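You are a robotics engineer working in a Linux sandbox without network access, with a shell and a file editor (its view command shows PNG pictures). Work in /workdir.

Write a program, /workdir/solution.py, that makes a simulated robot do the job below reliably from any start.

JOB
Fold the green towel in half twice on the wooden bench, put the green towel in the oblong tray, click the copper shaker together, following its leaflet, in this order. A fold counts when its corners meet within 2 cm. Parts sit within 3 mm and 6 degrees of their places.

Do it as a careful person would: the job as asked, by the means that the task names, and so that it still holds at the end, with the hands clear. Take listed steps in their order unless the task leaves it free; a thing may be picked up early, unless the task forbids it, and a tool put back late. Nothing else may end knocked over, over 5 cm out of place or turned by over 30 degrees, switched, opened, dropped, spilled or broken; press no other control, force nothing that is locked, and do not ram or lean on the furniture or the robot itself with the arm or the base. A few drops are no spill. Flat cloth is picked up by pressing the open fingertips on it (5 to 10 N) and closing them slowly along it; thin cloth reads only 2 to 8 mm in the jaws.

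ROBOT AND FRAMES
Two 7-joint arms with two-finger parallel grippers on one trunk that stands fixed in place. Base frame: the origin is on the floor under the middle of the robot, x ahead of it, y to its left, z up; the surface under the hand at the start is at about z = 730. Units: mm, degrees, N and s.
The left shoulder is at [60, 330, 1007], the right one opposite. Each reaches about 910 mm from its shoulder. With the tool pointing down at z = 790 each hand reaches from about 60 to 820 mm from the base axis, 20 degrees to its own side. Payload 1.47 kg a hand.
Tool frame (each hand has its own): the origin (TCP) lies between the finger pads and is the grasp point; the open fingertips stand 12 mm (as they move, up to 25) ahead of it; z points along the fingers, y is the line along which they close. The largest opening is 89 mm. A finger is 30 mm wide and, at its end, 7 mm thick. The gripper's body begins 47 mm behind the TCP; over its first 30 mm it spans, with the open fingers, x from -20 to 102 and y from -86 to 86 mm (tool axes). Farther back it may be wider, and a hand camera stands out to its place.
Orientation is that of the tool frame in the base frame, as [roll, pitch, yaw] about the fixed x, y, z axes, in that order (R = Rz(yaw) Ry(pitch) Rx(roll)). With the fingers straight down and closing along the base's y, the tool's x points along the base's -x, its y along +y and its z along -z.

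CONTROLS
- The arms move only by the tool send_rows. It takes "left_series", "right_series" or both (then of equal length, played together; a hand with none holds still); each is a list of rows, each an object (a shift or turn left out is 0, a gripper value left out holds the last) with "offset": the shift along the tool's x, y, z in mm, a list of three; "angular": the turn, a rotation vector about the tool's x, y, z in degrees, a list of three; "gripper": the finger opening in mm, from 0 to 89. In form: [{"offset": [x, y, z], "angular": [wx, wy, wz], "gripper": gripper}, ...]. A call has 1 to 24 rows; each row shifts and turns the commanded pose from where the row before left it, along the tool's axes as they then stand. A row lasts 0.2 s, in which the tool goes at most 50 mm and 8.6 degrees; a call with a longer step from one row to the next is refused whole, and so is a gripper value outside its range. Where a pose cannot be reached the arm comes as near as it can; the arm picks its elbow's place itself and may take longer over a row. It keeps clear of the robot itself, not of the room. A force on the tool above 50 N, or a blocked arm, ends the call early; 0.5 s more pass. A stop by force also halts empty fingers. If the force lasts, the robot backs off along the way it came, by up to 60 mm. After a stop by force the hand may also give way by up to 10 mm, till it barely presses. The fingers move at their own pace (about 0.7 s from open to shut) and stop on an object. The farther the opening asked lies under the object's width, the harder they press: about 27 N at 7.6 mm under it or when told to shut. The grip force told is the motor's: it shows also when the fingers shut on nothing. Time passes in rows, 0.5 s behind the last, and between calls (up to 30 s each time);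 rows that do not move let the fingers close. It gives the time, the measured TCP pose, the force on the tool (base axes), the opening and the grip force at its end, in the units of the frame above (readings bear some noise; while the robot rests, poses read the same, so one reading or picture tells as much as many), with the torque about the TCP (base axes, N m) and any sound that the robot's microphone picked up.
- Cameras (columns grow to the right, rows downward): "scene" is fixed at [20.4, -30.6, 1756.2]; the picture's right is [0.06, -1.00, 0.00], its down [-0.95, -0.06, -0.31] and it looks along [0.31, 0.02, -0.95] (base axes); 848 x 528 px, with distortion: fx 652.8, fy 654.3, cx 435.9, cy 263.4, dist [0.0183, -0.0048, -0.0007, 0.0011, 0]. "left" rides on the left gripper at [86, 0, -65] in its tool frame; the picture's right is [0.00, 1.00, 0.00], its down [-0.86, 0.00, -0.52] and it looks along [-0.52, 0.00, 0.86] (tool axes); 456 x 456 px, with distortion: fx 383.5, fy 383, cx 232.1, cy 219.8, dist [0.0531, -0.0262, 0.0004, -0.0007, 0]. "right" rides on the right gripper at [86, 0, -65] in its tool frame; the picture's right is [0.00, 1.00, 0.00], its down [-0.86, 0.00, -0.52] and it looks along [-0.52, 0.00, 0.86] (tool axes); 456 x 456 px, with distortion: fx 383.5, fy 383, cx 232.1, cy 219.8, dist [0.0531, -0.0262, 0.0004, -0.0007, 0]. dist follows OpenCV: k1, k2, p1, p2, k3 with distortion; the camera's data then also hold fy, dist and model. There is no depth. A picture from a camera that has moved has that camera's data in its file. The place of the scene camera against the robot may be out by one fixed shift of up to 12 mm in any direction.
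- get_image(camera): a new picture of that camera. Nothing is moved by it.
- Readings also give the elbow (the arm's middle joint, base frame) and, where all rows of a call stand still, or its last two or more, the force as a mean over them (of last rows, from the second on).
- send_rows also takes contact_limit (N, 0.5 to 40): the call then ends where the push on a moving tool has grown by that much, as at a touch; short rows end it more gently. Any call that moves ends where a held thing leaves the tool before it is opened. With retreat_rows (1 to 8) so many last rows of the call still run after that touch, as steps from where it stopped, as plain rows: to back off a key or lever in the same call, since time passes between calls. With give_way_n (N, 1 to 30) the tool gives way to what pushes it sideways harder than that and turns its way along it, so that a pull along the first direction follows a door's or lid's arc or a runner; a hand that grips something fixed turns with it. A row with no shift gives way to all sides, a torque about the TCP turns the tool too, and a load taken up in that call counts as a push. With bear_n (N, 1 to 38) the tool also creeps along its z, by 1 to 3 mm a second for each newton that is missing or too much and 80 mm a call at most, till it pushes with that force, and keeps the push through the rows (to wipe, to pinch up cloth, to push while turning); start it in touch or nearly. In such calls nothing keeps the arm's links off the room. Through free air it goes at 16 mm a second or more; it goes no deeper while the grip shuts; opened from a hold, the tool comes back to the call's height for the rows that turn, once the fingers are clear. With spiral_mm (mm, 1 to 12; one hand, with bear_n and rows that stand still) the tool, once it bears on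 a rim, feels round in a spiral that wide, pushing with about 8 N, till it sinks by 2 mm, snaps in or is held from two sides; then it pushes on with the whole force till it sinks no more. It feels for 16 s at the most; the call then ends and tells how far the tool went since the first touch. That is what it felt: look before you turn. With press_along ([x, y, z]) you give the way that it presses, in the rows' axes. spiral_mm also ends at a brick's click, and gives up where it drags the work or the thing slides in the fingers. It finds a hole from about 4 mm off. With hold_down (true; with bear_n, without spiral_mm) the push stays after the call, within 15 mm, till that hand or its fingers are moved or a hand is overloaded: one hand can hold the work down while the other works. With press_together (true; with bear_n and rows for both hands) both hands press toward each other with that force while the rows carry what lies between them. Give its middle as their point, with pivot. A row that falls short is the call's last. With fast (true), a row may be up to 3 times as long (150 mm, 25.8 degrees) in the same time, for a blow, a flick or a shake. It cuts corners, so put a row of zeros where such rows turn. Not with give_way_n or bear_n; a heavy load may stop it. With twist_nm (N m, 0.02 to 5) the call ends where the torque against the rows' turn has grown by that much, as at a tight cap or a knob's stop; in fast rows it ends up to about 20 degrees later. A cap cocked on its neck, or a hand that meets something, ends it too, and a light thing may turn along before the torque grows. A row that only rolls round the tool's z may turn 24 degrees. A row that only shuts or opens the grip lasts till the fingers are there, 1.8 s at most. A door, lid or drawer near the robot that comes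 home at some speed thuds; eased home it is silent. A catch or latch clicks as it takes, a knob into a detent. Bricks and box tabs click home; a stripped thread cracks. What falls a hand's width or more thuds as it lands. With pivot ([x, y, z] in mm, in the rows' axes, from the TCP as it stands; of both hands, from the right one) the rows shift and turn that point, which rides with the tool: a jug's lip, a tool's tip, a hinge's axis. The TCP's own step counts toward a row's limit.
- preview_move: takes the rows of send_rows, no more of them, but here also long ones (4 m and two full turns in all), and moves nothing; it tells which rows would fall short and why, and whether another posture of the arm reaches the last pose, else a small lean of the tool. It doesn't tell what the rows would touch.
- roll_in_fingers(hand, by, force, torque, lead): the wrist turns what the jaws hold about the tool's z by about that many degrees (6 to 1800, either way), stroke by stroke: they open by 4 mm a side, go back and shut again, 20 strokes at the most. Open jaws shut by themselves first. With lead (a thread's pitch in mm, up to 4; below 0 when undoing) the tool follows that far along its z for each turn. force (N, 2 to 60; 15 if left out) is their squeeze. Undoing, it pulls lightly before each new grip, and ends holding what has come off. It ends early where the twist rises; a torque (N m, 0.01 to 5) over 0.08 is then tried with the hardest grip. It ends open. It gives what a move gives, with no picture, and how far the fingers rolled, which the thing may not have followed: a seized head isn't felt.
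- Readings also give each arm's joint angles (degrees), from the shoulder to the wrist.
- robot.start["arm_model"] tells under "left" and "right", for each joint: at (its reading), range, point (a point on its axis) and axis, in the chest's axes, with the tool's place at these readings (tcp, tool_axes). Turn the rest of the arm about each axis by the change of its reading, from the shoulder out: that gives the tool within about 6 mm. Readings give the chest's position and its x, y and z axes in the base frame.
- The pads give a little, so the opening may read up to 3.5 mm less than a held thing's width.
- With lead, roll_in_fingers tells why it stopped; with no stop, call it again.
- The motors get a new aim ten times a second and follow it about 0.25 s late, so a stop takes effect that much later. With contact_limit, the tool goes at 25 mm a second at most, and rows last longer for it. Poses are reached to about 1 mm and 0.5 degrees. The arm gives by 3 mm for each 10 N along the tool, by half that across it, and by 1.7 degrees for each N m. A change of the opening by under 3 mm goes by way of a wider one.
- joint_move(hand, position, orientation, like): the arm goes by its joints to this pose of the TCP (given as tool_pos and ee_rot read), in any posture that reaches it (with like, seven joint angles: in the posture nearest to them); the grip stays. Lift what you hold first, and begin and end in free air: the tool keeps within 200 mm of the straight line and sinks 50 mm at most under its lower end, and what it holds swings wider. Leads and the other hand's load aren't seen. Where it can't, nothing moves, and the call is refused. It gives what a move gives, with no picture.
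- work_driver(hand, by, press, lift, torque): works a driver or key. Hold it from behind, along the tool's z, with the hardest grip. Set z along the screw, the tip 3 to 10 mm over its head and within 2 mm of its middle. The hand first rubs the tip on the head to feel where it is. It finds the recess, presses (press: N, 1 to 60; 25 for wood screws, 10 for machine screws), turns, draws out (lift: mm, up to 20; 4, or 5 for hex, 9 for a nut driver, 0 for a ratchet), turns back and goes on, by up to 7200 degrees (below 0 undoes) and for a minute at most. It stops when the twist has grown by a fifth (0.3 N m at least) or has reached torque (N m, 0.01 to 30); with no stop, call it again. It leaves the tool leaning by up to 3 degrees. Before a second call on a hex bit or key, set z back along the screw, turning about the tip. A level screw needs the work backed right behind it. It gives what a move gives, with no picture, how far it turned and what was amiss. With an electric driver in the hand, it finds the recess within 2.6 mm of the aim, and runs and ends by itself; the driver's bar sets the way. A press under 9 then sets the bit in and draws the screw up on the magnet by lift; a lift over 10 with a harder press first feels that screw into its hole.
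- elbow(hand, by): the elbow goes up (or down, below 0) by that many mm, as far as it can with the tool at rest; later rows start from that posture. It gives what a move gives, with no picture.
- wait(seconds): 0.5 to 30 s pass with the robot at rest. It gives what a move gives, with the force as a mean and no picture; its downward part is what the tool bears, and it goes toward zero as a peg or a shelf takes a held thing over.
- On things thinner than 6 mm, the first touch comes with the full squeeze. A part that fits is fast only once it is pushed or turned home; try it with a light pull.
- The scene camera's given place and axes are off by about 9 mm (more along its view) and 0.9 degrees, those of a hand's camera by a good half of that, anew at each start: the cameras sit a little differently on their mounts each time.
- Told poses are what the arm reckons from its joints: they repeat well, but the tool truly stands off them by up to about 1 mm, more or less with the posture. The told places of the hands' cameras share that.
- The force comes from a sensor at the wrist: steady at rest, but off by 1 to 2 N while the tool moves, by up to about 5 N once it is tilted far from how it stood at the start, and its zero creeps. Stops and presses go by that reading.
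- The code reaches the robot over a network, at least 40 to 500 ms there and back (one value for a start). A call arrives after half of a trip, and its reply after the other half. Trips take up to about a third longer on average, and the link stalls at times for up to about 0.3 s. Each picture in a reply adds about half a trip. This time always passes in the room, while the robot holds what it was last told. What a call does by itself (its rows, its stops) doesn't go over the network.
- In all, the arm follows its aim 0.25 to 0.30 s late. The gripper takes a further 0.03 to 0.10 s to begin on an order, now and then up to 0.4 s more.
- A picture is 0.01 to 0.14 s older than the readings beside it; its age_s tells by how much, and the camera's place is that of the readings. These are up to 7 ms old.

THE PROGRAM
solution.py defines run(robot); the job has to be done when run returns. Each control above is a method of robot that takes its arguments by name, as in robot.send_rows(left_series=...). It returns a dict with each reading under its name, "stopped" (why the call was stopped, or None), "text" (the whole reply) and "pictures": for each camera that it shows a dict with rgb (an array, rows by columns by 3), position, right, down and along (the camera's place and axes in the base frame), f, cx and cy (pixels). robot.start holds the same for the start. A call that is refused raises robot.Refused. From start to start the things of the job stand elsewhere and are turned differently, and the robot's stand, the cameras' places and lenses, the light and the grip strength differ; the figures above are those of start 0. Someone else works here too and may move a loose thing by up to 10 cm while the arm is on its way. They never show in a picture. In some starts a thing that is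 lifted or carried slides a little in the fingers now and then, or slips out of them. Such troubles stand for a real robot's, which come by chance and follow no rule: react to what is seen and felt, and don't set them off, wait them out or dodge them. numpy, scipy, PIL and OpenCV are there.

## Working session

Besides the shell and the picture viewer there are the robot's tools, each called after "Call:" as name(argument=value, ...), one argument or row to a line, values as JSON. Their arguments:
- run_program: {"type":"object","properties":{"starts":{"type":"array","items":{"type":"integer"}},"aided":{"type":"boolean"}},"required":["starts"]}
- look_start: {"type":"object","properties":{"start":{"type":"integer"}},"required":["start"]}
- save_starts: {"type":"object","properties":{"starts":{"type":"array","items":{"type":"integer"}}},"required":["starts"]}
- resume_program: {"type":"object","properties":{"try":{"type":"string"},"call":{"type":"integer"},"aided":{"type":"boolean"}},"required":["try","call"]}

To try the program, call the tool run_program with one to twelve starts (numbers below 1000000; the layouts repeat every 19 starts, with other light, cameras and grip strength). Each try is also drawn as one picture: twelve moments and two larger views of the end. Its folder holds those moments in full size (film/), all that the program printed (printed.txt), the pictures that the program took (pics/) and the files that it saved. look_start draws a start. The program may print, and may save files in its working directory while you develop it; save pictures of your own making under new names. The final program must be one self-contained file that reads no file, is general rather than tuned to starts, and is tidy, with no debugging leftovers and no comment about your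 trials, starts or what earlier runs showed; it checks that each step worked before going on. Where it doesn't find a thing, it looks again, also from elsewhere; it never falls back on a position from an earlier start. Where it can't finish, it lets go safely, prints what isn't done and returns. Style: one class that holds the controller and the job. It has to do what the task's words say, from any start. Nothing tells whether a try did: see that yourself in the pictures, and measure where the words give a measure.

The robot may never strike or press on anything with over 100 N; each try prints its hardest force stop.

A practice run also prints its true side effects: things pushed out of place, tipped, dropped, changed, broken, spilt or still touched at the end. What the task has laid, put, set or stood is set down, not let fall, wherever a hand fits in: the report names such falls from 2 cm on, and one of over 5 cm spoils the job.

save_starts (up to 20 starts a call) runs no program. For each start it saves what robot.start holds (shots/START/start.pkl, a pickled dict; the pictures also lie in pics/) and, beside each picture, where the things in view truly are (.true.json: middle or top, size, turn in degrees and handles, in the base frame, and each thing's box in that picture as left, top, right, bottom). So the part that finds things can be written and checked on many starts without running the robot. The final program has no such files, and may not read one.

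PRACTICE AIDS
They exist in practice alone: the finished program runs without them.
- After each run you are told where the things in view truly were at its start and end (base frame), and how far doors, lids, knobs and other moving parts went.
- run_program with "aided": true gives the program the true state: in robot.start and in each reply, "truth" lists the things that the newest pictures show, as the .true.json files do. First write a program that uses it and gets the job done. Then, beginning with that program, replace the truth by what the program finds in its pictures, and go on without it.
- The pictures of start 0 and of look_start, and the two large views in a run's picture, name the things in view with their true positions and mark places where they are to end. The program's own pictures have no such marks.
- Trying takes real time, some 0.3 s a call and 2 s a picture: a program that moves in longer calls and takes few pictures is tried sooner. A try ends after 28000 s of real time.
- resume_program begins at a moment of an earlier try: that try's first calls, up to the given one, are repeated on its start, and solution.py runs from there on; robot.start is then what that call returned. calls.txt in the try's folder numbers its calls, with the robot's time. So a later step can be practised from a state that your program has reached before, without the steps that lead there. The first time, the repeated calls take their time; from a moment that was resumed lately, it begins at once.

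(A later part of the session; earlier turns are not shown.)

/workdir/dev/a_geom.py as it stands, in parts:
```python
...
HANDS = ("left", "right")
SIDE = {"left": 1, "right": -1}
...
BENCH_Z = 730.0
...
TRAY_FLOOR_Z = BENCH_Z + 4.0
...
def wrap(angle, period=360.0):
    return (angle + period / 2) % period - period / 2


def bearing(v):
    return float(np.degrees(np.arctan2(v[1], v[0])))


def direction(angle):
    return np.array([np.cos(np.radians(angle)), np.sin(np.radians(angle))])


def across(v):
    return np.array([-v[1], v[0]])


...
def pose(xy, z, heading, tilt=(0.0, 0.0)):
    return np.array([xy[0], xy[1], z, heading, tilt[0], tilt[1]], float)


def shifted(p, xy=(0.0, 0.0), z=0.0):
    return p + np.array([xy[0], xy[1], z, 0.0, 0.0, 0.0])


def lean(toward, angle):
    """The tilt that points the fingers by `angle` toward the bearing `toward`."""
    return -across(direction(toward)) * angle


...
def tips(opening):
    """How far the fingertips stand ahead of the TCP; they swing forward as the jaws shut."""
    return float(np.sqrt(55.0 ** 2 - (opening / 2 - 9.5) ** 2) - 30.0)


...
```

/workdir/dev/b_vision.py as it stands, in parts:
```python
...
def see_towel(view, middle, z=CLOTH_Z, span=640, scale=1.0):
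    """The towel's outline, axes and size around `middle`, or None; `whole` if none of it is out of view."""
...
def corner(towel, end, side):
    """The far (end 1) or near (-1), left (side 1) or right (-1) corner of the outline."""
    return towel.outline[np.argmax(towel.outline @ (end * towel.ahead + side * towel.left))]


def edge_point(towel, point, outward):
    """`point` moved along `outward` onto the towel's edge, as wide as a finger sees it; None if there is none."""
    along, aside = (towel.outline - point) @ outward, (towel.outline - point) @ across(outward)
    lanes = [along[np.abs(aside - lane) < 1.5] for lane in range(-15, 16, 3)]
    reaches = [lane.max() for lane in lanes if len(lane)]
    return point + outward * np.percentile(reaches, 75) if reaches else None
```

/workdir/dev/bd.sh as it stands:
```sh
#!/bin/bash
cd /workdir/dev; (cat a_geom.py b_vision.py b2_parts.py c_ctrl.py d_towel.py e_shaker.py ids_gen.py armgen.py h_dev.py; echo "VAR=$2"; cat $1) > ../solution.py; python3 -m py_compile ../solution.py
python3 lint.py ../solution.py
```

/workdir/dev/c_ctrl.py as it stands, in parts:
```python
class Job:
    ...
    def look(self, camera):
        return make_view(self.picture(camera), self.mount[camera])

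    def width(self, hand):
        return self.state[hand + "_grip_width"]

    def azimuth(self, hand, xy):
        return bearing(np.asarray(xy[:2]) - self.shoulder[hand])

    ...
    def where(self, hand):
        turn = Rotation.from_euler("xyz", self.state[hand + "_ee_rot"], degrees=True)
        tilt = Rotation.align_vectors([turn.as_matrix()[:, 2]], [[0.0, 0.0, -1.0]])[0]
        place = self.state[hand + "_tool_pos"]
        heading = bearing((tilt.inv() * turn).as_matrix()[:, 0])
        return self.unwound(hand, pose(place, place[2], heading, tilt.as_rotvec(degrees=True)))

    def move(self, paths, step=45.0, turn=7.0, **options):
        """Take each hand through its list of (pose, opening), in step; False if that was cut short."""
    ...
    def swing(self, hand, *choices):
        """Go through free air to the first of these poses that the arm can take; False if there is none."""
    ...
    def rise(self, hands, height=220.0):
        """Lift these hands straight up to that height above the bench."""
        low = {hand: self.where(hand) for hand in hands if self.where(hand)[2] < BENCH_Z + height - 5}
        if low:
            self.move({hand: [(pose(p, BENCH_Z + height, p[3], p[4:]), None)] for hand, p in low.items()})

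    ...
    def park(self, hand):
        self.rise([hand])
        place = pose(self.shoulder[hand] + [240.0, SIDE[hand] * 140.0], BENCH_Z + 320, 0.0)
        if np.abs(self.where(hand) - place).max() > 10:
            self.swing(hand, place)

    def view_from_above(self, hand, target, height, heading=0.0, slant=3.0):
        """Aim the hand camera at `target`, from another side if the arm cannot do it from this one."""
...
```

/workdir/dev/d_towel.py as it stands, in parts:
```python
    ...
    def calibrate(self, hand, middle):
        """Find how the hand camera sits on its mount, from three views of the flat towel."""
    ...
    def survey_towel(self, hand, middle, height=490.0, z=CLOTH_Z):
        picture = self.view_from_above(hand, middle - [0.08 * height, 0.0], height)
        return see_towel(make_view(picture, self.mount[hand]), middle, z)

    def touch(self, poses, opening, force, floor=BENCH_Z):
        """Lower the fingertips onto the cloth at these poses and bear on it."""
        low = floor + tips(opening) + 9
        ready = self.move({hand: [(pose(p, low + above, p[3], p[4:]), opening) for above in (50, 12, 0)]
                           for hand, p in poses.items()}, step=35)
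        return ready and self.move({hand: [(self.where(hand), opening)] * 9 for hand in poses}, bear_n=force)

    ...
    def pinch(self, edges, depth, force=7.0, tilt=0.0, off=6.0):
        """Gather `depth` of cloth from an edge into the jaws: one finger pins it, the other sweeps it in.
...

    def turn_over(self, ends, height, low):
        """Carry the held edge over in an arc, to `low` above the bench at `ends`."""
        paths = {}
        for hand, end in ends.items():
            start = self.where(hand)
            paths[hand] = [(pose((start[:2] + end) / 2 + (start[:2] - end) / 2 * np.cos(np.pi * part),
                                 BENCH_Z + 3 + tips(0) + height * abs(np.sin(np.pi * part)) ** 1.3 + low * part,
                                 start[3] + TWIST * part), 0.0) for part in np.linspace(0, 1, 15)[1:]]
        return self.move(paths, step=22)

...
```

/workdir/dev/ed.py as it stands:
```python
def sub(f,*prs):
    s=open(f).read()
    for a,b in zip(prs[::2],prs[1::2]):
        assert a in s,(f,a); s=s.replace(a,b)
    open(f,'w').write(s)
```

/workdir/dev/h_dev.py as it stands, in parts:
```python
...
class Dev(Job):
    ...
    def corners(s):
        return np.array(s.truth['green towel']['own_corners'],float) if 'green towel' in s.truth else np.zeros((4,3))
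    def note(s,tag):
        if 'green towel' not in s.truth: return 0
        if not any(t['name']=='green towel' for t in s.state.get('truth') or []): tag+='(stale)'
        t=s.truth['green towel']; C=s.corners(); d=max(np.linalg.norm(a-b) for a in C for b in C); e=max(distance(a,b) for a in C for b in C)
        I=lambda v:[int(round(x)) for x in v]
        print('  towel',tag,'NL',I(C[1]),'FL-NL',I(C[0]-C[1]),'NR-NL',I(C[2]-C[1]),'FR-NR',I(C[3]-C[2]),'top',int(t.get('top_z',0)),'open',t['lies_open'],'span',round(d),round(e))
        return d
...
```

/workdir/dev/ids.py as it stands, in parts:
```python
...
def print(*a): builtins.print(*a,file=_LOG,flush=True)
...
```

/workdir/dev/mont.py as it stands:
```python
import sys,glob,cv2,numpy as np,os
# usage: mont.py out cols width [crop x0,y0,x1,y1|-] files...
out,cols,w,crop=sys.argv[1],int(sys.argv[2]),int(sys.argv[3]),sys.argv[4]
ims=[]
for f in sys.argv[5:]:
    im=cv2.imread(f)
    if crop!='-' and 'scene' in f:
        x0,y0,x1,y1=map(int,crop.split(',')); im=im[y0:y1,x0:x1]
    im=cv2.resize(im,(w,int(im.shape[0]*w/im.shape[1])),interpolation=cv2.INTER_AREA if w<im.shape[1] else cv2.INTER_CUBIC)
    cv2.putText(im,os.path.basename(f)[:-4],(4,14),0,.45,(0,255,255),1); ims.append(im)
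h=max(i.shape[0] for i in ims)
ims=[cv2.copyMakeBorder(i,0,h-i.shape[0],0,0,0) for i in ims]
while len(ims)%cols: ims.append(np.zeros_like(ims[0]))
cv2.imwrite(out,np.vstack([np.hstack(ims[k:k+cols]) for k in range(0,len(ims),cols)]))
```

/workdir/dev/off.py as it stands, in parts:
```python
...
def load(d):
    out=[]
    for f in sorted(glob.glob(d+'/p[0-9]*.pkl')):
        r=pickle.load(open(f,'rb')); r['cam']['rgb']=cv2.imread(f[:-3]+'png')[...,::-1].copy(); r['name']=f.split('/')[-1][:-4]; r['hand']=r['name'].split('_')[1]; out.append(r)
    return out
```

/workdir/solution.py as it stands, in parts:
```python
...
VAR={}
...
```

View /workdir/start0/pics/000_scene.png

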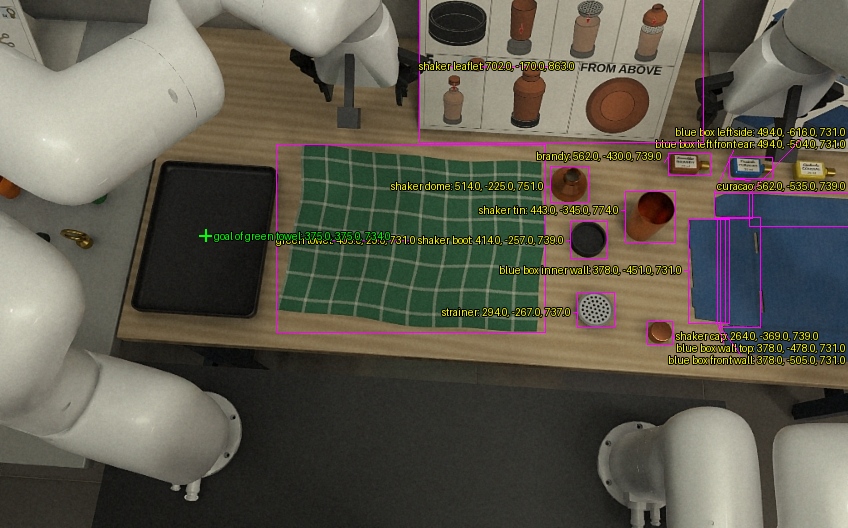

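```bash
cd /workdir; for k in 0 1 2 4 5 6 7 9 10 14 15 16; do echo "## $k"; grep -E "^[0-9]+ |towel (FOLD|pinched|lifted|CYCLE|TRAY)" runs/019_start$k/log.txt | sed -E 's/, /,/g; s/  towel //' | cut -c1-130; done; python3 -c "
import json;print(json.dumps([t for t in json.load(open('shots/0/pics/000_scene.true.json')) if 'towel' in t['name'] or 'tray' in t['name']]))" 2>&1 | cut -c1-1500; ls shots/0 shots/0/pics
```

```text
## 0
0 {}
FOLD1 NL [255,241,731] FL-NL [-9,-4,9] NR-NL [2,-416,0] FR-NR [4,1,4] top 747 open 0.52 span 416 416
pinched2 w8.8 NL [255,241,731] FL-NL [-9,-5,8] NR-NL [16,-392,9] FR-NR [4,1,-7] top 754 open 0.49 span 392 392
FOLD2 NL [257,245,731] FL-NL [-10,-4,2] NR-NL [-4,-1,17] FR-NR [5,15,-5] top 766 open 0.26 span 23 21
pinched w8.8 NL [289,125,732] FL-NL [-9,5,9] NR-NL [-10,9,31] FR-NR [10,-1,-8] top 783 open 0.19 span 34 13
lifted w8.4 NL [286,61,916] FL-NL [-12,2,9] NR-NL [-10,10,33] FR-NR [8,-4,-9] top 968 open 0.08 span 36 14
CYCLE1 NL [285,164,731] FL-NL [-14,13,0] NR-NL [5,34,0] FR-NR [15,13,6] top 766 open 0.25 span 51 51
pinched w10.8 NL [287,136,735] FL-NL [-11,9,14] NR-NL [5,5,24] FR-NR [24,-1,-23] top 775 open 0.19 span 42 40
lifted w9.6 NL [276,70,922] FL-NL [-16,-1,13] NR-NL [5,5,24] FR-NR [24,0,-22] top 963 open 0.08 span 47 45
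TRAY NL [324,305,735] FL-NL [-11,-10,4] NR-NL [-38,13,5] FR-NR [14,8,-5] top 777 open 0.23 span 40 40
## 1
1 {'in3': 55}
FOLD1 NL [391,248,731] FL-NL [0,2,7] NR-NL [3,-418,0] FR-NR [1,5,9] top 745 open 0.53 span 420 420
pinched2 w8.3 NL [389,247,731] FL-NL [0,1,8] NR-NL [17,-388,7] FR-NR [2,-1,-3] top 754 open 0.5 span 390 390
FOLD2 NL [389,254,731] FL-NL [0,2,2] NR-NL [6,7,17] FR-NR [1,10,-3] top 765 open 0.25 span 23 18
pinched w8.0 NL [421,154,747] FL-NL [0,-2,4] NR-NL [15,8,10] FR-NR [5,5,-15] top 785 open 0.19 span 27 25
lifted w7.7 NL [412,85,925] FL-NL [0,-5,6] NR-NL [12,8,14] FR-NR [6,9,-10] top 967 open 0.08 span 28 28
CYCLE1 NL [423,190,731] FL-NL [-8,2,0] NR-NL [-5,20,5] FR-NR [9,14,-1] top 770 open 0.25 span 34 34
pinched w13.6 NL [423,170,742] FL-NL [-2,-12,11] NR-NL [2,-5,25] FR-NR [22,8,-20] top 782 open 0.21 span 31 30
lifted w12.8 NL [415,92,933] FL-NL [1,-9,9] NR-NL [4,-1,24] FR-NR [22,7,-18] top 976 open 0.08 span 29 29
TRAY NL [626,345,739] FL-NL [-155,-28,-1] NR-NL [-170,-35,-3] FR-NR [10,16,-1] top 776 open 0.23 span 174 174
## 2
2 {'in3': 25,'in1': 70}
FOLD1 NL [351,239,731] FL-NL [-9,-6,9] NR-NL [0,-416,0] FR-NR [4,2,2] top 747 open 0.53 span 416 416
pinched2 w7.6 NL [352,239,731] FL-NL [-10,-6,8] NR-NL [15,-392,8] FR-NR [3,1,-8] top 755 open 0.49 span 392 392
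FOLD2 NL [358,245,731] FL-NL [-10,-4,1] NR-NL [-12,-3,15] FR-NR [5,20,0] top 770 open 0.27 span 25 21
pinched w8.0 NL [386,139,731] FL-NL [-10,-1,4] NR-NL [-10,2,47] FR-NR [3,-1,-25] top 778 open 0.22 span 48 10
lifted w7.2 NL [381,67,928] FL-NL [-11,-2,4] NR-NL [-10,2,48] FR-NR [2,-2,-25] top 976 open 0.1 span 49 11
CYCLE1 NL [391,136,738] FL-NL [-14,24,-7] NR-NL [-13,61,-3] FR-NR [9,7,-3] top 770 open 0.26 span 68 68
pinched w7.2 NL [398,122,732] FL-NL [-19,3,15] NR-NL [-26,6,10] FR-NR [13,-3,-6] top 778 open 0.22 span 28 27
lifted w7.2 NL [384,56,920] FL-NL [-19,3,15] NR-NL [-26,6,10] FR-NR [13,-2,-6] top 964 open 0.1 span 28 27
TRAY NL [472,319,738] FL-NL [-12,-16,-1] NR-NL [-40,-17,-3] FR-NR [27,8,0] top 780 open 0.24 span 44 43
## 4
4 {'end': -1,'in3': 75}
FOLD1 NL [304,244,731] FL-NL [-15,-11,11] NR-NL [3,-421,0] FR-NR [7,-1,6] top 748 open 0.52 span 422 422
pinched2 w3.6 NL [303,241,731] FL-NL [-15,-10,11] NR-NL [6,-382,0] FR-NR [9,2,9] top 757 open 0.49 span 382 382
FOLD2 NL [307,254,731] FL-NL [-18,-9,0] NR-NL [-17,-7,16] FR-NR [11,19,-3] top 771 open 0.27 span 27 24
pinched w9.6 NL [328,200,731] FL-NL [-17,-10,0] NR-NL [-17,-8,16] FR-NR [11,20,-4] top 777 open 0.2 span 27 25
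lifted w6.8 NL [345,136,784] FL-NL [-12,21,13] NR-NL [-26,35,20] FR-NR [32,-8,-25] top 972 open 0.08 span 48 44
CYCLE1 NL [347,199,731] FL-NL [-19,4,0] NR-NL [-29,12,7] FR-NR [28,18,3] top 763 open 0.28 span 33 33
pinched w8.1 NL [343,197,731] FL-NL [-18,3,0] NR-NL [-29,11,6] FR-NR [28,19,4] top 778 open 0.22 span 34 34
lifted w7.2 NL [336,147,801] FL-NL [-15,23,2] NR-NL [-22,35,5] FR-NR [33,-6,-25] top 974 open 0.07 span 42 41
TRAY NL [495,409,735] FL-NL [12,22,0] NR-NL [31,26,6] FR-NR [19,-33,5] top 762 open 0.25 span 52 50
## 5
5 {'end': -1,'in3': 50,'in1': 40}
FOLD1 NL [366,249,731] FL-NL [1,-2,12] NR-NL [7,-420,0] FR-NR [10,5,14] top 746 open 0.52 span 420 420
pinched2 w4.8 NL [365,246,731] FL-NL [1,-2,12] NR-NL [16,-388,2] FR-NR [1,3,7] top 754 open 0.49 span 388 388
FOLD2 NL [363,252,731] FL-NL [-3,-1,1] NR-NL [3,-1,14] FR-NR [1,11,1] top 768 open 0.27 span 19 13
pinched w7.5 NL [385,197,731] FL-NL [-3,-1,1] NR-NL [3,0,14] FR-NR [0,16,-4] top 775 open 0.22 span 20 18
lifted w7.5 NL [342,153,814] FL-NL [10,14,0] NR-NL [31,20,0] FR-NR [-11,-1,-13] top 972 open 0.09 span 37 37
CYCLE1 NL [348,184,731] FL-NL [4,4,6] NR-NL [18,6,12] FR-NR [-1,20,-6] top 757 open 0.28 span 32 31
pinched w6.5 NL [345,178,731] FL-NL [3,4,7] NR-NL [16,7,12] FR-NR [-2,20,-6] top 776 open 0.22 span 31 30
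lifted w6.5 NL [352,121,802] FL-NL [-9,43,8] NR-NL [12,47,0] FR-NR [-12,-2,-11] top 969 open 0.09 span 49 49
TRAY NL [575,460,735] FL-NL [12,0,9] NR-NL [21,-9,11] FR-NR [14,4,-5] top 771 open 0.25 span 36 35
## 6
6 {'D3': 68,'D2': 40}
FOLD1 NL [265,249,731] FL-NL [-12,-11,5] NR-NL [7,-419,0] FR-NR [8,1,2] top 749 open 0.52 span 419 419
pinched2 w6.6 NL [264,247,731] FL-NL [-11,-11,6] NR-NL [15,-396,0] FR-NR [5,3,6] top 754 open 0.5 span 396 396
FOLD2 NL [270,260,731] FL-NL [-11,-7,2] NR-NL [-30,-47,74] FR-NR [9,4,4] top 809 open 0.26 span 93 56
## 7
7 {'D3': 68,'in3': 55,'D2': 52}
FOLD1 NL [381,352,731] FL-NL [-9,-8,11] NR-NL [-23,-419,0] FR-NR [10,0,9] top 747 open 0.52 span 420 420
pinched2 w4.0 NL [379,345,731] FL-NL [-9,-7,11] NR-NL [-10,-380,0] FR-NR [10,10,5] top 757 open 0.48 span 380 380
FOLD2 NL [381,350,731] FL-NL [-11,-7,1] NR-NL [-10,-3,11] FR-NR [10,6,7] top 776 open 0.27 span 23 15
pinched w8.5 NL [421,254,734] FL-NL [-17,0,18] NR-NL [-24,-50,35] FR-NR [24,59,-27] top 771 open 0.21 span 69 64
lifted w7.5 NL [415,184,933] FL-NL [-20,-3,11] NR-NL [-27,-44,13] FR-NR [25,52,-8] top 967 open 0.08 span 58 58
CYCLE1 NL [409,284,731] FL-NL [-11,-2,2] NR-NL [-15,1,7] FR-NR [15,20,-1] top 765 open 0.26 span 26 25
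pinched w9.6 NL [409,237,740] FL-NL [-12,-4,3] NR-NL [-16,-10,17] FR-NR [24,29,-15] top 769 open 0.21 span 41 38
lifted w9.2 NL [406,163,943] FL-NL [-11,-4,4] NR-NL [-15,-9,14] FR-NR [24,28,-11] top 972 open 0.07 span 38 37
TRAY NL [390,399,735] FL-NL [-1,-11,2] NR-NL [-4,-17,3] FR-NR [-18,19,-1] top 775 open 0.26 span 26 26
## 9
9 {'in3': 70,'H2': 140}
FOLD1 NL [385,299,731] FL-NL [-6,-3,9] NR-NL [-3,-416,0] FR-NR [4,3,4] top 747 open 0.53 span 416 416
pinched2 w5.2 NL [386,299,731] FL-NL [-7,-3,8] NR-NL [2,-388,0] FR-NR [2,2,6] top 752 open 0.49 span 388 388
FOLD2 NL [390,310,731] FL-NL [-8,-2,2] NR-NL [-25,-72,5] FR-NR [1,36,64] top 800 open 0.26 span 81 76
## 10
10 {'end': -1,'in3': 60,'D3': 65,'zw1': 16,'zw2': 18}
FOLD1 NL [310,312,731] FL-NL [14,-13,25] NR-NL [-9,-419,0] FR-NR [11,6,8] top 759 open 0.52 span 419 419
pinched2 w6.8 NL [310,312,731] FL-NL [14,-13,25] NR-NL [-6,-382,1] FR-NR [10,2,6] top 759 open 0.48 span 382 382
FOLD2 NL [321,348,731] FL-NL [6,-10,25] NR-NL [-22,-66,55] FR-NR [8,-5,3] top 802 open 0.25 span 93 72
## 14
14 {'tilt3': 1,'F3': 14,'in2': 32}
FOLD1 NL [311,308,731] FL-NL [-17,-11,10] NR-NL [-4,-421,0] FR-NR [7,-3,2] top 747 open 0.52 span 424 424
pinched2 w8.4 NL [309,302,731] FL-NL [-17,-11,10] NR-NL [2,-383,1] FR-NR [8,4,2] top 752 open 0.48 span 383 383
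FOLD2 NL [314,311,731] FL-NL [-19,-9,0] NR-NL [-15,-4,17] FR-NR [6,24,-8] top 777 open 0.27 span 32 31
pinched w8.4 NL [347,208,731] FL-NL [-16,6,4] NR-NL [-11,14,20] FR-NR [6,-3,-3] top 780 open 0.22 span 27 18
lifted w6.8 NL [341,134,928] FL-NL [-16,5,5] NR-NL [-10,16,29] FR-NR [6,-6,-8] top 974 open 0.07 span 35 19
CYCLE1 NL [350,246,731] FL-NL [-23,0,0] NR-NL [-23,8,1] FR-NR [4,15,1] top 771 open 0.26 span 30 30
pinched w7.8 NL [342,190,742] FL-NL [-17,11,9] NR-NL [-9,15,3] FR-NR [20,0,-14] top 777 open 0.2 span 35 28
lifted w7.1 NL [343,121,932] FL-NL [-20,6,9] NR-NL [-10,13,6] FR-NR [17,-2,-19] top 966 open 0.07 span 35 27
TRAY NL [426,358,742] FL-NL [0,-23,6] NR-NL [-18,-12,-7] FR-NR [19,20,0] top 773 open 0.24 span 34 31
## 15
15 {'in2': 44,'H2': 175}
FOLD1 NL [443,251,731] FL-NL [-9,2,10] NR-NL [-62,-410,0] FR-NR [68,21,5] top 750 open 0.5 span 416 415
pinched2 w4.4 NL [444,250,731] FL-NL [-9,2,10] NR-NL [-52,-403,6] FR-NR [42,45,14] top 763 open 0.47 span 407 407
FOLD2 NL [443,255,731] FL-NL [-9,4,7] NR-NL [-10,-148,14] FR-NR [42,165,2] top 772 open 0.26 span 170 170
## 16
16 {'D3': 72,'in3': 30,'D1': 44}
FOLD1 NL [361,348,731] FL-NL [-10,-13,4] NR-NL [-12,-421,0] FR-NR [20,-1,7] top 746 open 0.54 span 422 422
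pinched2 w4.5 NL [359,343,731] FL-NL [-10,-13,4] NR-NL [0,-390,2] FR-NR [13,14,12] top 760 open 0.5 span 390 390
FOLD2 NL [366,360,731] FL-NL [-11,-12,1] NR-NL [-19,-30,73] FR-NR [21,-6,6] top 810 open 0.24 span 87 36
Traceback (most recent call last):
  File "<string>", line 2, in <module>
    import json;print(json.dumps([t for t in json.load(open('shots/0/pics/000_scene.true.json')) if 'towel' in t['name'] or 'tray' in t['name']]))
                                                                                                               ~^^^^^^^^
TypeError: string indices must be integers, not 'str'
shots/0:
pics
start.pkl

shots/0/pics:
000_left.json
000_left.png
000_left.true.json
000_right.json
000_right.png
000_right.true.json
000_scene.json
000_scene.png
000_scene.true.json
```

```bash
cd /workdir; grep PIC runs/019_start5/log.txt | tr '\n' ';'; python3 -c "
import json;d=json.load(open('shots/0/pics/000_scene.true.json'));print(type(d),list(d)[:5]);T=d['things'] if 'things' in d else d
print([t for t in T if 'towel' in str(t)[:40] or 'tray' in str(t)[:40]])"; python3 dev/mont.py my/a.png 4 380 - runs/019_start{0,5,7}/p0{10,11,13,14}_*.png
```

```text
#4 PIC p001_scene run<<module>;#6 PIC p002_left view_from_above<calibrate;#8 PIC p003_left view_from_above<calibrate;#10 PIC p004_left view_from_above<calibrate;#13 PIC p005_right view_from_above<calibrate;#15 PIC p006_right view_from_above<calibrate;#17 PIC p007_right view_from_above<calibrate;#18 PIC p008_right run<<module>;#34 PIC p009_left view_from_above<survey_towel;#41 PIC p010_left run<<module>;#50 PIC p011_left view_from_above<survey_towel;#58 PIC p012_left view_from_above<survey_towel;#63 PIC p013_left cycle<run;#70 PIC p014_left cycle<run;#80 PIC p015_left view_from_above<run;#82 PIC p016_left view_from_above<survey_towel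;#87 PIC p017_left cycle<run;#94 PIC p018_left cycle<run;#104 PIC p019_left view_from_above<run;<class 'dict'> ['time_s', 'things']
[{'name': 'green towel', 'centre': [405.0, 29.0, 731.0], 'corners': [[262.0, 247.0, 731.0], [254.0, -176.0, 731.0], [554.0, -179.0, 732.0], [563.0, 244.0, 731.0]], 'top_z': 732.0, 'own_corners': [[563.0, 244.0, 731.0], [262.0, 247.0, 731.0], [254.0, -176.0, 731.0], [554.0, -179.0, 732.0]], 'lies_open': 1.0, 'box': [276, 144, 545, 332]}, {'name': 'tray', 'top': [375.0, 375.0, 734.0], 'size': [194.0, 259.0], 'yaw': -90.0}]
```

View /workdir/my/a.png

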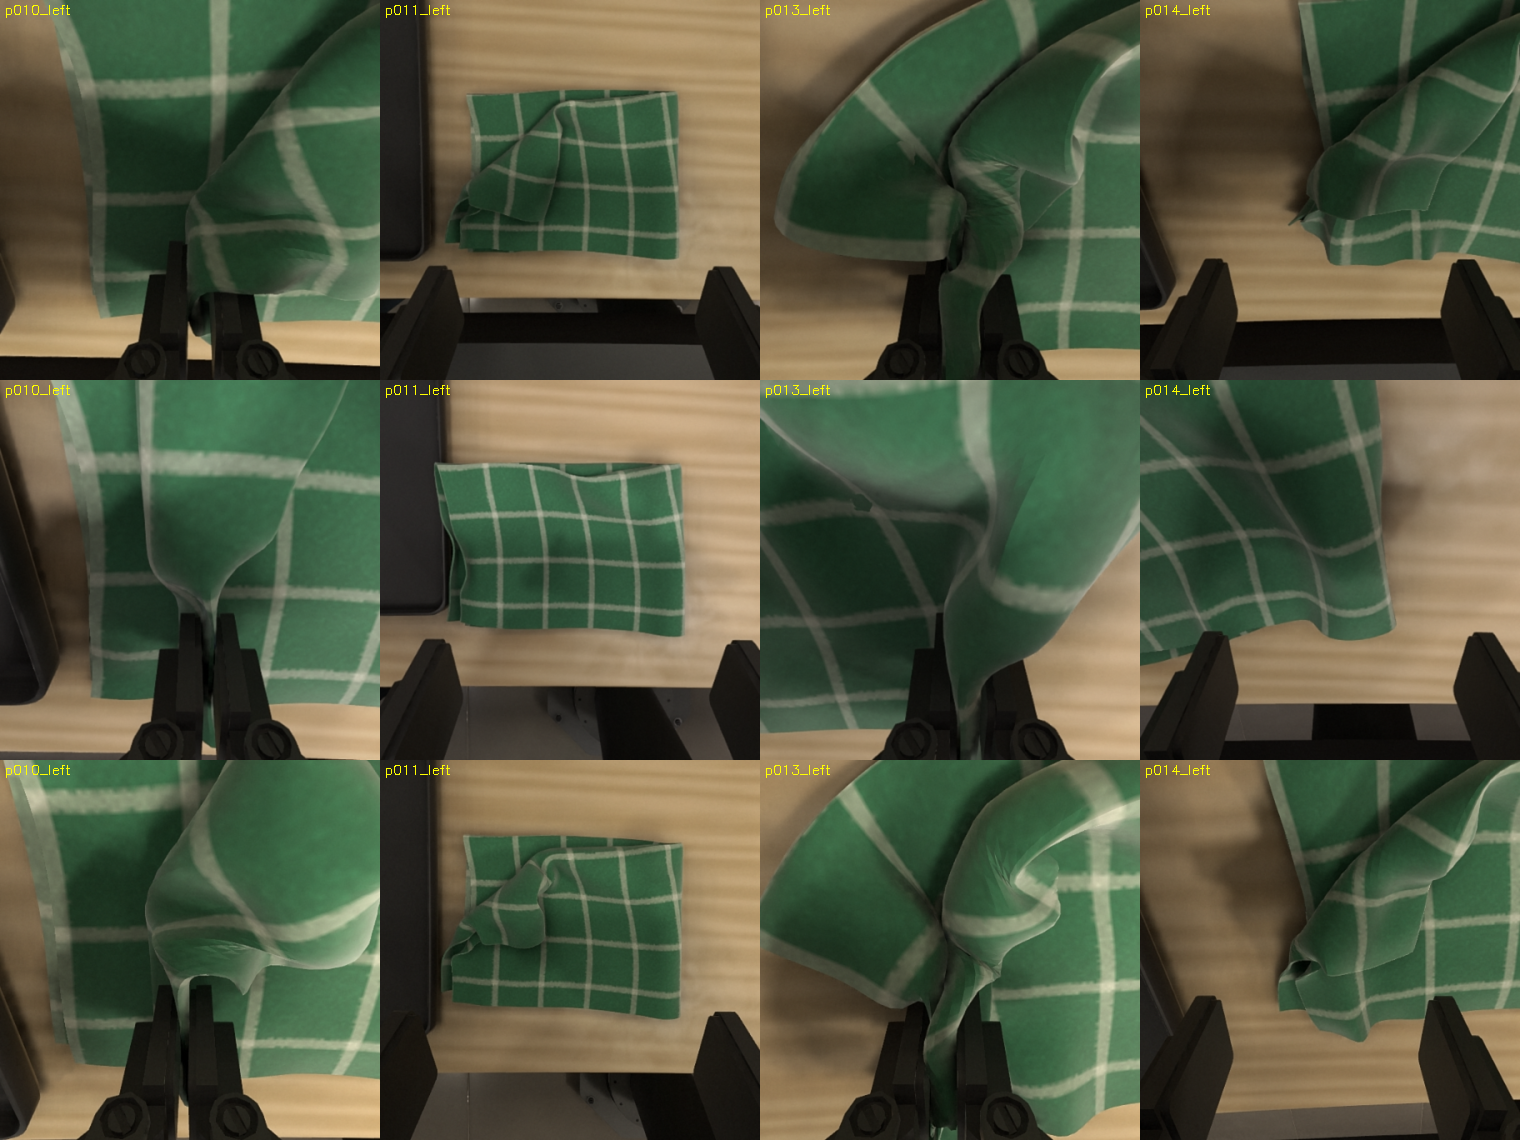

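```bash
cd /workdir; python3 - <<'E'
import re,numpy as np
for k in (0,1,2,4,5,6,7,9,10,14,15,16):
    L=open(f'runs/019_start{k}/log.txt').read().split('\n'); S=[]
    for l in L:
        m=re.match(r'  towel (\S+).* NL (\[.*?\]) FL-NL (\[.*?\]) NR-NL (\[.*?\]) FR-NR (\[.*?\])',l)
        if m:
            NL,a,b,c=[np.array(eval(x)) for x in m.groups()[1:]]; S.append((m[1],NL,NL+a,NL+b,NL+b+c))
    f=S[0]; o=f'{k:2d}'
    for s in S[1:4]:
        o+=f" |{s[0][:4]} NL{(s[1]-f[1])[:2].tolist()} NR{(s[3]-f[3])[:2].tolist()}"+(f" FL{(s[2]-f[1]).tolist()} FR{(s[4]-f[3]).tolist()}" if s[0]!='unrolled' else '')
    print(o.replace(', ',','), re.findall(r' w([\d.]+)',[l for l in L if '[pinch<' in l][0]))
E
grep -E "\[(touch|pinch|turn_over|unroll)" runs/019_start4/log.txt | head -7 | sed -E 's/J\[[^|]*//g; s/, /,/g'
```

```text
 0 |over NL[-7,-4] NR[3,1] FL[50,-5,2] FR[55,9,16] |open NL[-7,-4] NR[2,1] FL[26,-10,33] FR[7,4,11] |unro NL[-7,-4] NR[2,1] ['3.6', '3.6']
 1 |over NL[-2,-11] NR[4,-1] FL[54,-6,2] FR[57,11,16] |open NL[-1,-6] NR[4,-1] FL[1,-5,13] FR[7,6,12] |unro NL[-1,-6] NR[4,-1] ['3.2', '3.2']
 2 |over NL[-11,-8] NR[-4,-1] FL[39,-7,2] FR[63,5,15] |open NL[-11,-8] NR[-4,-1] FL[20,-13,29] FR[1,2,10] |unro NL[-11,-8] NR[-4,-1] ['5.6', '4.0']
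 4 |over NL[-8,-3] NR[3,-1] FL[50,-9,13] FR[64,4,18] |open NL[-8,-3] NR[3,-1] FL[31,-18,34] FR[10,-2,7] |unro NL[-8,-3] NR[3,-1] ['2.9', '3.6']
 5 |over NL[-5,-5] NR[1,0] FL[49,-3,8] FR[49,9,9] |open NL[-5,-3] NR[1,0] FL[25,-8,30] FR[15,5,15] |unro NL[-5,-3] NR[1,0] ['2.4', '2.7']
 6 |over NL[-14,-8] NR[2,-2] FL[45,-7,8] FR[65,6,16] |open NL[-14,-8] NR[2,-3] FL[23,-15,34] FR[9,-2,6] |unro NL[-14,-7] NR[2,-3] ['5.1', '2.7']
 7 |over NL[-13,-3] NR[2,-1] FL[49,-10,9] FR[62,3,14] |open NL[-13,-3] NR[2,-1] FL[30,-18,33] FR[13,-1,11] |unro NL[-13,-3] NR[2,-1] ['5.6', '5.2']
 9 |over NL[-12,-6] NR[3,0] FL[47,-5,5] FR[59,9,13] |open NL[-13,-6] NR[3,0] FL[27,-13,33] FR[9,4,11] |unro NL[-12,-5] NR[3,0] ['3.6', '4.3']
10 |over NL[-1,1] NR[-2,0] FL[31,-29,32] FR[58,12,13] |open NL[2,1] NR[-2,2] FL[20,-12,22] FR[10,9,11] |unro NL[3,2] NR[-1,3] ['3.7', '3.1']
14 |over NL[-5,-3] NR[1,-1] FL[49,-9,13] FR[62,3,16] |open NL[-5,-3] NR[1,-1] FL[29,-18,34] FR[8,-3,7] |unro NL[-5,-3] NR[1,-1] ['2.8', '3.1']
15 |over NL[-3,-10] NR[-3,-3] FL[50,-4,1] FR[66,21,4] |open NL[-13,-11] NR[-12,-1] FL[26,-10,32] FR[59,15,6] |unro NL[-1,-5] NR[-53,8] ['3.1', '2.7']
16 |over NL[-2,1] NR[-5,2] FL[57,-8,8] FR[66,9,14] |open NL[-2,1] NR[-5,2] FL[37,-16,34] FR[16,3,10] |unro NL[-2,1] NR[-5,2] ['6.7', '4.0']
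#21 [touch<pinch]  t=46.8 l [593.8,188.1,763.0] [-90,0,0] F[-0.2,0.1,0.1] w43.6 g0.1 | r [588.5,-121.0,762.9] [89,0,0] F[-0.1,0.4,0.0] w43.9 g0.1 
#22 [touch<pinch] B t=49.3 l [595.7,187.5,754.8] [-91,0,0] F[-1.7,1.1,7.6] w43.9 g1.5 | r [589.4,-120.4,753.9] [89,0,0] F[-0.6,-0.7,7.0] w44.5 g1.0 
#23 [pinch<run] B t=52.5 l [575.0,187.4,755.8] [-91,0,0] F[1.4,-0.1,6.5] w2.9 g5.9 | r [569.0,-120.0,755.1] [89,0,0] F[0.8,0.0,7.4] w3.6 g4.7 
#24 [turn_over<run]  t=58.0 l [347.9,186.1,763.0] [-91,0,0] F[0.3,-0.5,0.5] w2.9 g5.9 | r [347.3,-123.2,762.4] [90,0,0] F[-0.1,0.8,-0.1] w2.9 g3.0 
#25 [unroll<run]  t=59.4 l [332.6,186.8,762.8] [-91,0,0] F[-0.1,0.1,0.4] w32.0 g0.0 | r [331.7,-122.9,762.5] [90,0,0] F[0.5,0.2,-0.1] w32.0 g0.1 
#26 [unroll<run]  t=62.3 l [304.4,186.0,806.7] [-91,0,0] F[-0.3,-0.1,-0.1] w7.5 g0.0 | r [304.5,-122.7,807.3] [90,0,0] F[0.0,0.6,0.1] w7.5 g0.1 
#27 [touch<iron]  t=63.9 l [325.8,186.8,764.1] [-90,0,0] F[-0.3,-0.2,0.2] w9.6 g0.1 | r [322.0,-122.8,763.5] [89,0,0] F[0.1,0.5,0.1] w9.6 g0.1 
```

```bash
cd /workdir/dev; python3 - <<'E'
s=open('d_towel.py').read()
s=s[:s.index("    def turn_over(")]
s+='''    def turn_over(self, ends, height, low, power=1.0):
        """Peel the held edge back and carry it over, to `low` above the bench at `ends`."""
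        paths = {}
        for hand, end in ends.items():
            start = self.where(hand)
            paths[hand] = [(pose(start[:2] + (end - start[:2]) * part,
                                 BENCH_Z + 6 + tips(0) + height * abs(np.sin(np.pi * part)) ** power + (low - 6) * part,
                                 start[3]), 0.0) for part in np.linspace(0, 1, 16)]
        return self.move(paths, step=25)

    def lay(self, ends, onward, opening, low):
        """Lower the held edge to `low` at `ends` and let go, the trailing finger standing still."""
        down = {hand: pose(end, low + tips(0), self.where(hand)[3]) for hand, end in ends.items()}
        self.move({hand: [(p, 0.0)] for hand, p in down.items()}, step=8)
        self.note("down")
        self.move({hand: [(shifted(p, onward * opening * part / 2, up), opening * part)
                          for part, up in ((0.25, 0), (0.5, 0), (0.75, 0), (1, 0), (1, 15), (1, 60))]
                   for hand, p in down.items()}, step=15)
        self.note("opened")

    def spread(self, strokes, length, floor=BENCH_Z, tilt=2.0, force=6.0):
        """Smooth `length` of cloth out: one finger pins it, the other strokes away from that one.

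        `strokes` gives for each hand the stroke's end, its way and the heading.
        """
        poses = {hand: pose(end - onward * length, 0, heading, lean(bearing(onward), tilt))
                 for hand, (end, onward, heading) in strokes.items()}
        if self.touch(poses, 4.0, force, floor):
            widths = np.append(np.linspace(4, length, int(length / 5))[1:], [length] * 2)
            self.move({hand: [(shifted(self.where(hand), strokes[hand][1] * (w - 4) / 2,
                                       tips(w) - tips(4) + np.radians(tilt) * (w - 4) / 2), w)
                              for w in widths] for hand in strokes}, bear_n=force)
        self.rise(strokes, 80)

    def slide(self, hand, start, end):
        """Press the spread fingers on the towel at one pose and slide it to the other."""
        self.rise([hand], 120)
        if self.swing(hand, pose(start, BENCH_Z + 140, start[3])) and self.touch({hand: start}, 70.0, 5.0, BENCH_Z + 5):
            self.move({hand: [(pose(end, self.where(hand)[2], end[3]), None)]}, step=10, turn=5, bear_n=5)
        self.rise([hand], 120)
'''
open('d_towel.py','w').write(s)
E
cat > f2.py <<'E'
def near_corner(s,h,guess,way):
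    t=see_towel(s.look(h),guess,span=200)
    if t is None: return guess
    o=t.outline[np.linalg.norm(t.outline-guess,axis=1)<40]
    return o[np.argmax(o@way)] if len(o) else guess
def run(robot):
    s=Dev(robot); k=s.k
    V=dict(D1=38,in1=55,r1=0,H1=80,p1=1,tS=2,D2=44,in2=70,r2=4,H2=105,p2=1,D3=66,T='B',lift=50)
    V.update(VAR.get(k,{})); print(k,VAR.get(k))
    s.rise(HANDS,330); s.park('right'); s.park('left')
    c=see_towel(s.look('scene'),(550,0),span=1400,scale=3.0); T=c.middle
    s.calibrate('left',T); s.park('left'); s.calibrate('right',T)
    c=see_towel(s.look('right'),T); s.note('flat'); T0=c.middle
    E={h:edge_point(c,corner(c,1,l)-l*c.left*V['in1'],c.ahead) for h,l in SIDE.items()}
    HD={h:bearing(-l*c.left) for h,l in SIDE.items()}
    for h in ('right','left'): s.swing(h,pose(E[h]-c.ahead*70,980,HD[h]))
    s.pinch({h:(E[h],c.ahead,HD[h]) for h in HANDS},V['D1']); s.note(f"pinched1 w{s.width('left')},{s.width('right')}")
    off={h:-l*c.left*V['in1']+c.ahead*(V['D1']+V['r1']+(corner(c,1,l)-E[h])@c.ahead)+c.left*5 for h,l in SIDE.items()}
    N={h:corner(c,-1,l) for h,l in SIDE.items()}
    s.turn_over({h:N[h]+off[h]+c.ahead*18 for h in HANDS},V['H1'],30,V['p1']); s.note('over')
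    N={h:near_corner(s,h,N[h],l*c.left-c.ahead) for h,l in SIDE.items()}; C=s.corners()
    print('  towel errs',(N['left']-C[1,:2]).round(),(N['right']-C[2,:2]).round())
    s.lay({h:N[h]+off[h] for h in HANDS},-c.ahead,44,BENCH_Z+8)
    s.spread({h:(N[h]-l*c.left*(V['in1']-15)+c.ahead*2,-c.ahead,HD[h]) for h,l in SIDE.items()},80,tilt=V['tS']); s.note('FOLD1')
    s.rise(HANDS); T=c.middle-c.ahead*75
    h='left'; s.park('right'); c=s.survey_towel(h,T,z=733)
    n=-c.left; hd=bearing(c.ahead)
    e=edge_point(c,corner(c,-1,-1)+c.ahead*V['in2'],n)
    s.swing(h,pose(e-n*20,930,hd))
    s.pinch({h:(e,n,hd)},V['D2'],8,0.5); s.note(f'pinched2 w{s.width(h)}')
    K=corner(c,-1,1); off=c.ahead*V['in2']+n*(V['D2']+V['r2']+(corner(c,-1,-1)-e)@n)
    s.turn_over({h:K+off+n*20},V['H2'],40,V['p2']); s.note('over')
    K=near_corner(s,h,K,c.left-c.ahead); print('  towel errs',(K-s.corners()[1,:2]).round())
    s.lay({h:K+off},-n,44,BENCH_Z+14); s.look(h)
    for lane in (V['in2'],25,125):
        s.spread({h:(K+c.ahead*lane+n*6,-n,hd)},84,BENCH_Z+5,V['tS']); d=s.note('FOLD2' if lane==125 else 'spread')
    T=T+c.left*105
    c=s.survey_towel(h,T,300,736)
    s.view_from_above(h,T+[60,200],480)
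    tr=s.truth['tray']; M=np.array(tr['top'][:2]); a=direction(wrap(tr['yaw']+90,180)); u=across(a)
    turn=(180 if V['T']=='B' else 90)+bearing(a)-bearing(c.ahead)
    G=M-u*290; out=s.azimuth(h,(G+c.middle)/2)
    s.slide(h,pose(c.middle,0,out-turn/2),pose(G,0,out+turn/2)); s.note('ROT')
    c=s.survey_towel(h,G,300,736); D=V['D3']; n=c.left
    e=edge_point(c,c.middle,n); L=c.size[1]-D
    s.swing(h,pose(e-n*40,900,bearing(c.ahead)))
    s.pinch({h:(e,n,bearing(c.ahead))},D,10,2); s.note(f"pinched3 w{s.width(h)}")
    end=M+u*((L-89) if V['T']=='B' else (L-c.size[1]/2)); w=s.where(h); z=BENCH_Z+tips(0)+V['lift']
    s.move({h:[(pose(w,z,bearing(a)),0),(pose(M-u*75,z,bearing(a)),0)]},step=10); s.note(f'rim w{s.width(h)}'); s.look('scene')
    s.move({h:[(pose(end-u*50,z,bearing(a)),0)]},step=10)
    s.lay({h:end},u,44,TRAY_FLOOR_Z+8)
    s.spread({h:(end+u*(40 if V['T']=='B' else 52),u,bearing(a))},84,TRAY_FLOOR_Z+5,V['tS']); s.note('TRAY')
    c=s.survey_towel(h,M,300,740); print('  towel tray',s.truth['tray']['top'],M,s.truth['tray']['yaw'],tr['yaw'])
    if V['T']=='B':
        out=s.azimuth(h,M); s.slide(h,pose(c.middle,0,out-45),pose(M,0,out+45)); s.note('ROT2')
        c=s.survey_towel(h,M,300,740); print('  towel tray',s.truth['tray']['top'],s.truth['tray']['yaw'])
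E
./bd.sh f2.py "{0:dict(),2:dict(T='A',lift=60,in2=60),4:dict(tS=4,H2=70,H1=60),5:dict(T='A',tS=0,p2=.65,H2=145,lift=70),6:dict(in2=60,in1=45,D3=56),7:dict(T='A',tS=4,D2=38,in1=45,lift=50,D3=56),9:dict(D2=52,D1=44,lift=40),16:dict(T='A',in2=50,H2=80,lift=60)}"; python3 mock.py 0 019; tail -3 /tmp/mock/log.txt | cut -c1-200
```

```text
mock calls 103
    !! 
#103 PIC p019_left view_from_above<survey_towel
  towel tray [375.0, 375.0, 734.0] -90.0
```

```bash
cd /workdir/dev; python3 - <<'E'
from ed import sub
sub('d_towel.py',"""            self.move({hand: [(pose(end, self.where(hand)[2], end[3]), None)]}, step=10, turn=5, bear_n=5)
""","""            for heading in (start[3], end[3]):
                self.move({hand: [(pose(end, self.where(hand)[2], heading), None)]}, step=10, turn=7.6, bear_n=5)
""")
E
./bd.sh f2.py "{0:dict(),2:dict(T='A',lift=60,in2=60),4:dict(tS=4,H2=70,H1=60),5:dict(T='A',tS=0,p2=.65,H2=145,lift=70),6:dict(in2=60,in1=45,D3=56),7:dict(T='A',tS=4,D2=38,in1=45,lift=50,D3=56),9:dict(D2=52,D1=44,lift=40),16:dict(T='A',in2=50,H2=80,lift=60)}"; python3 mock.py 0 019
```

```text
mock calls 104
```

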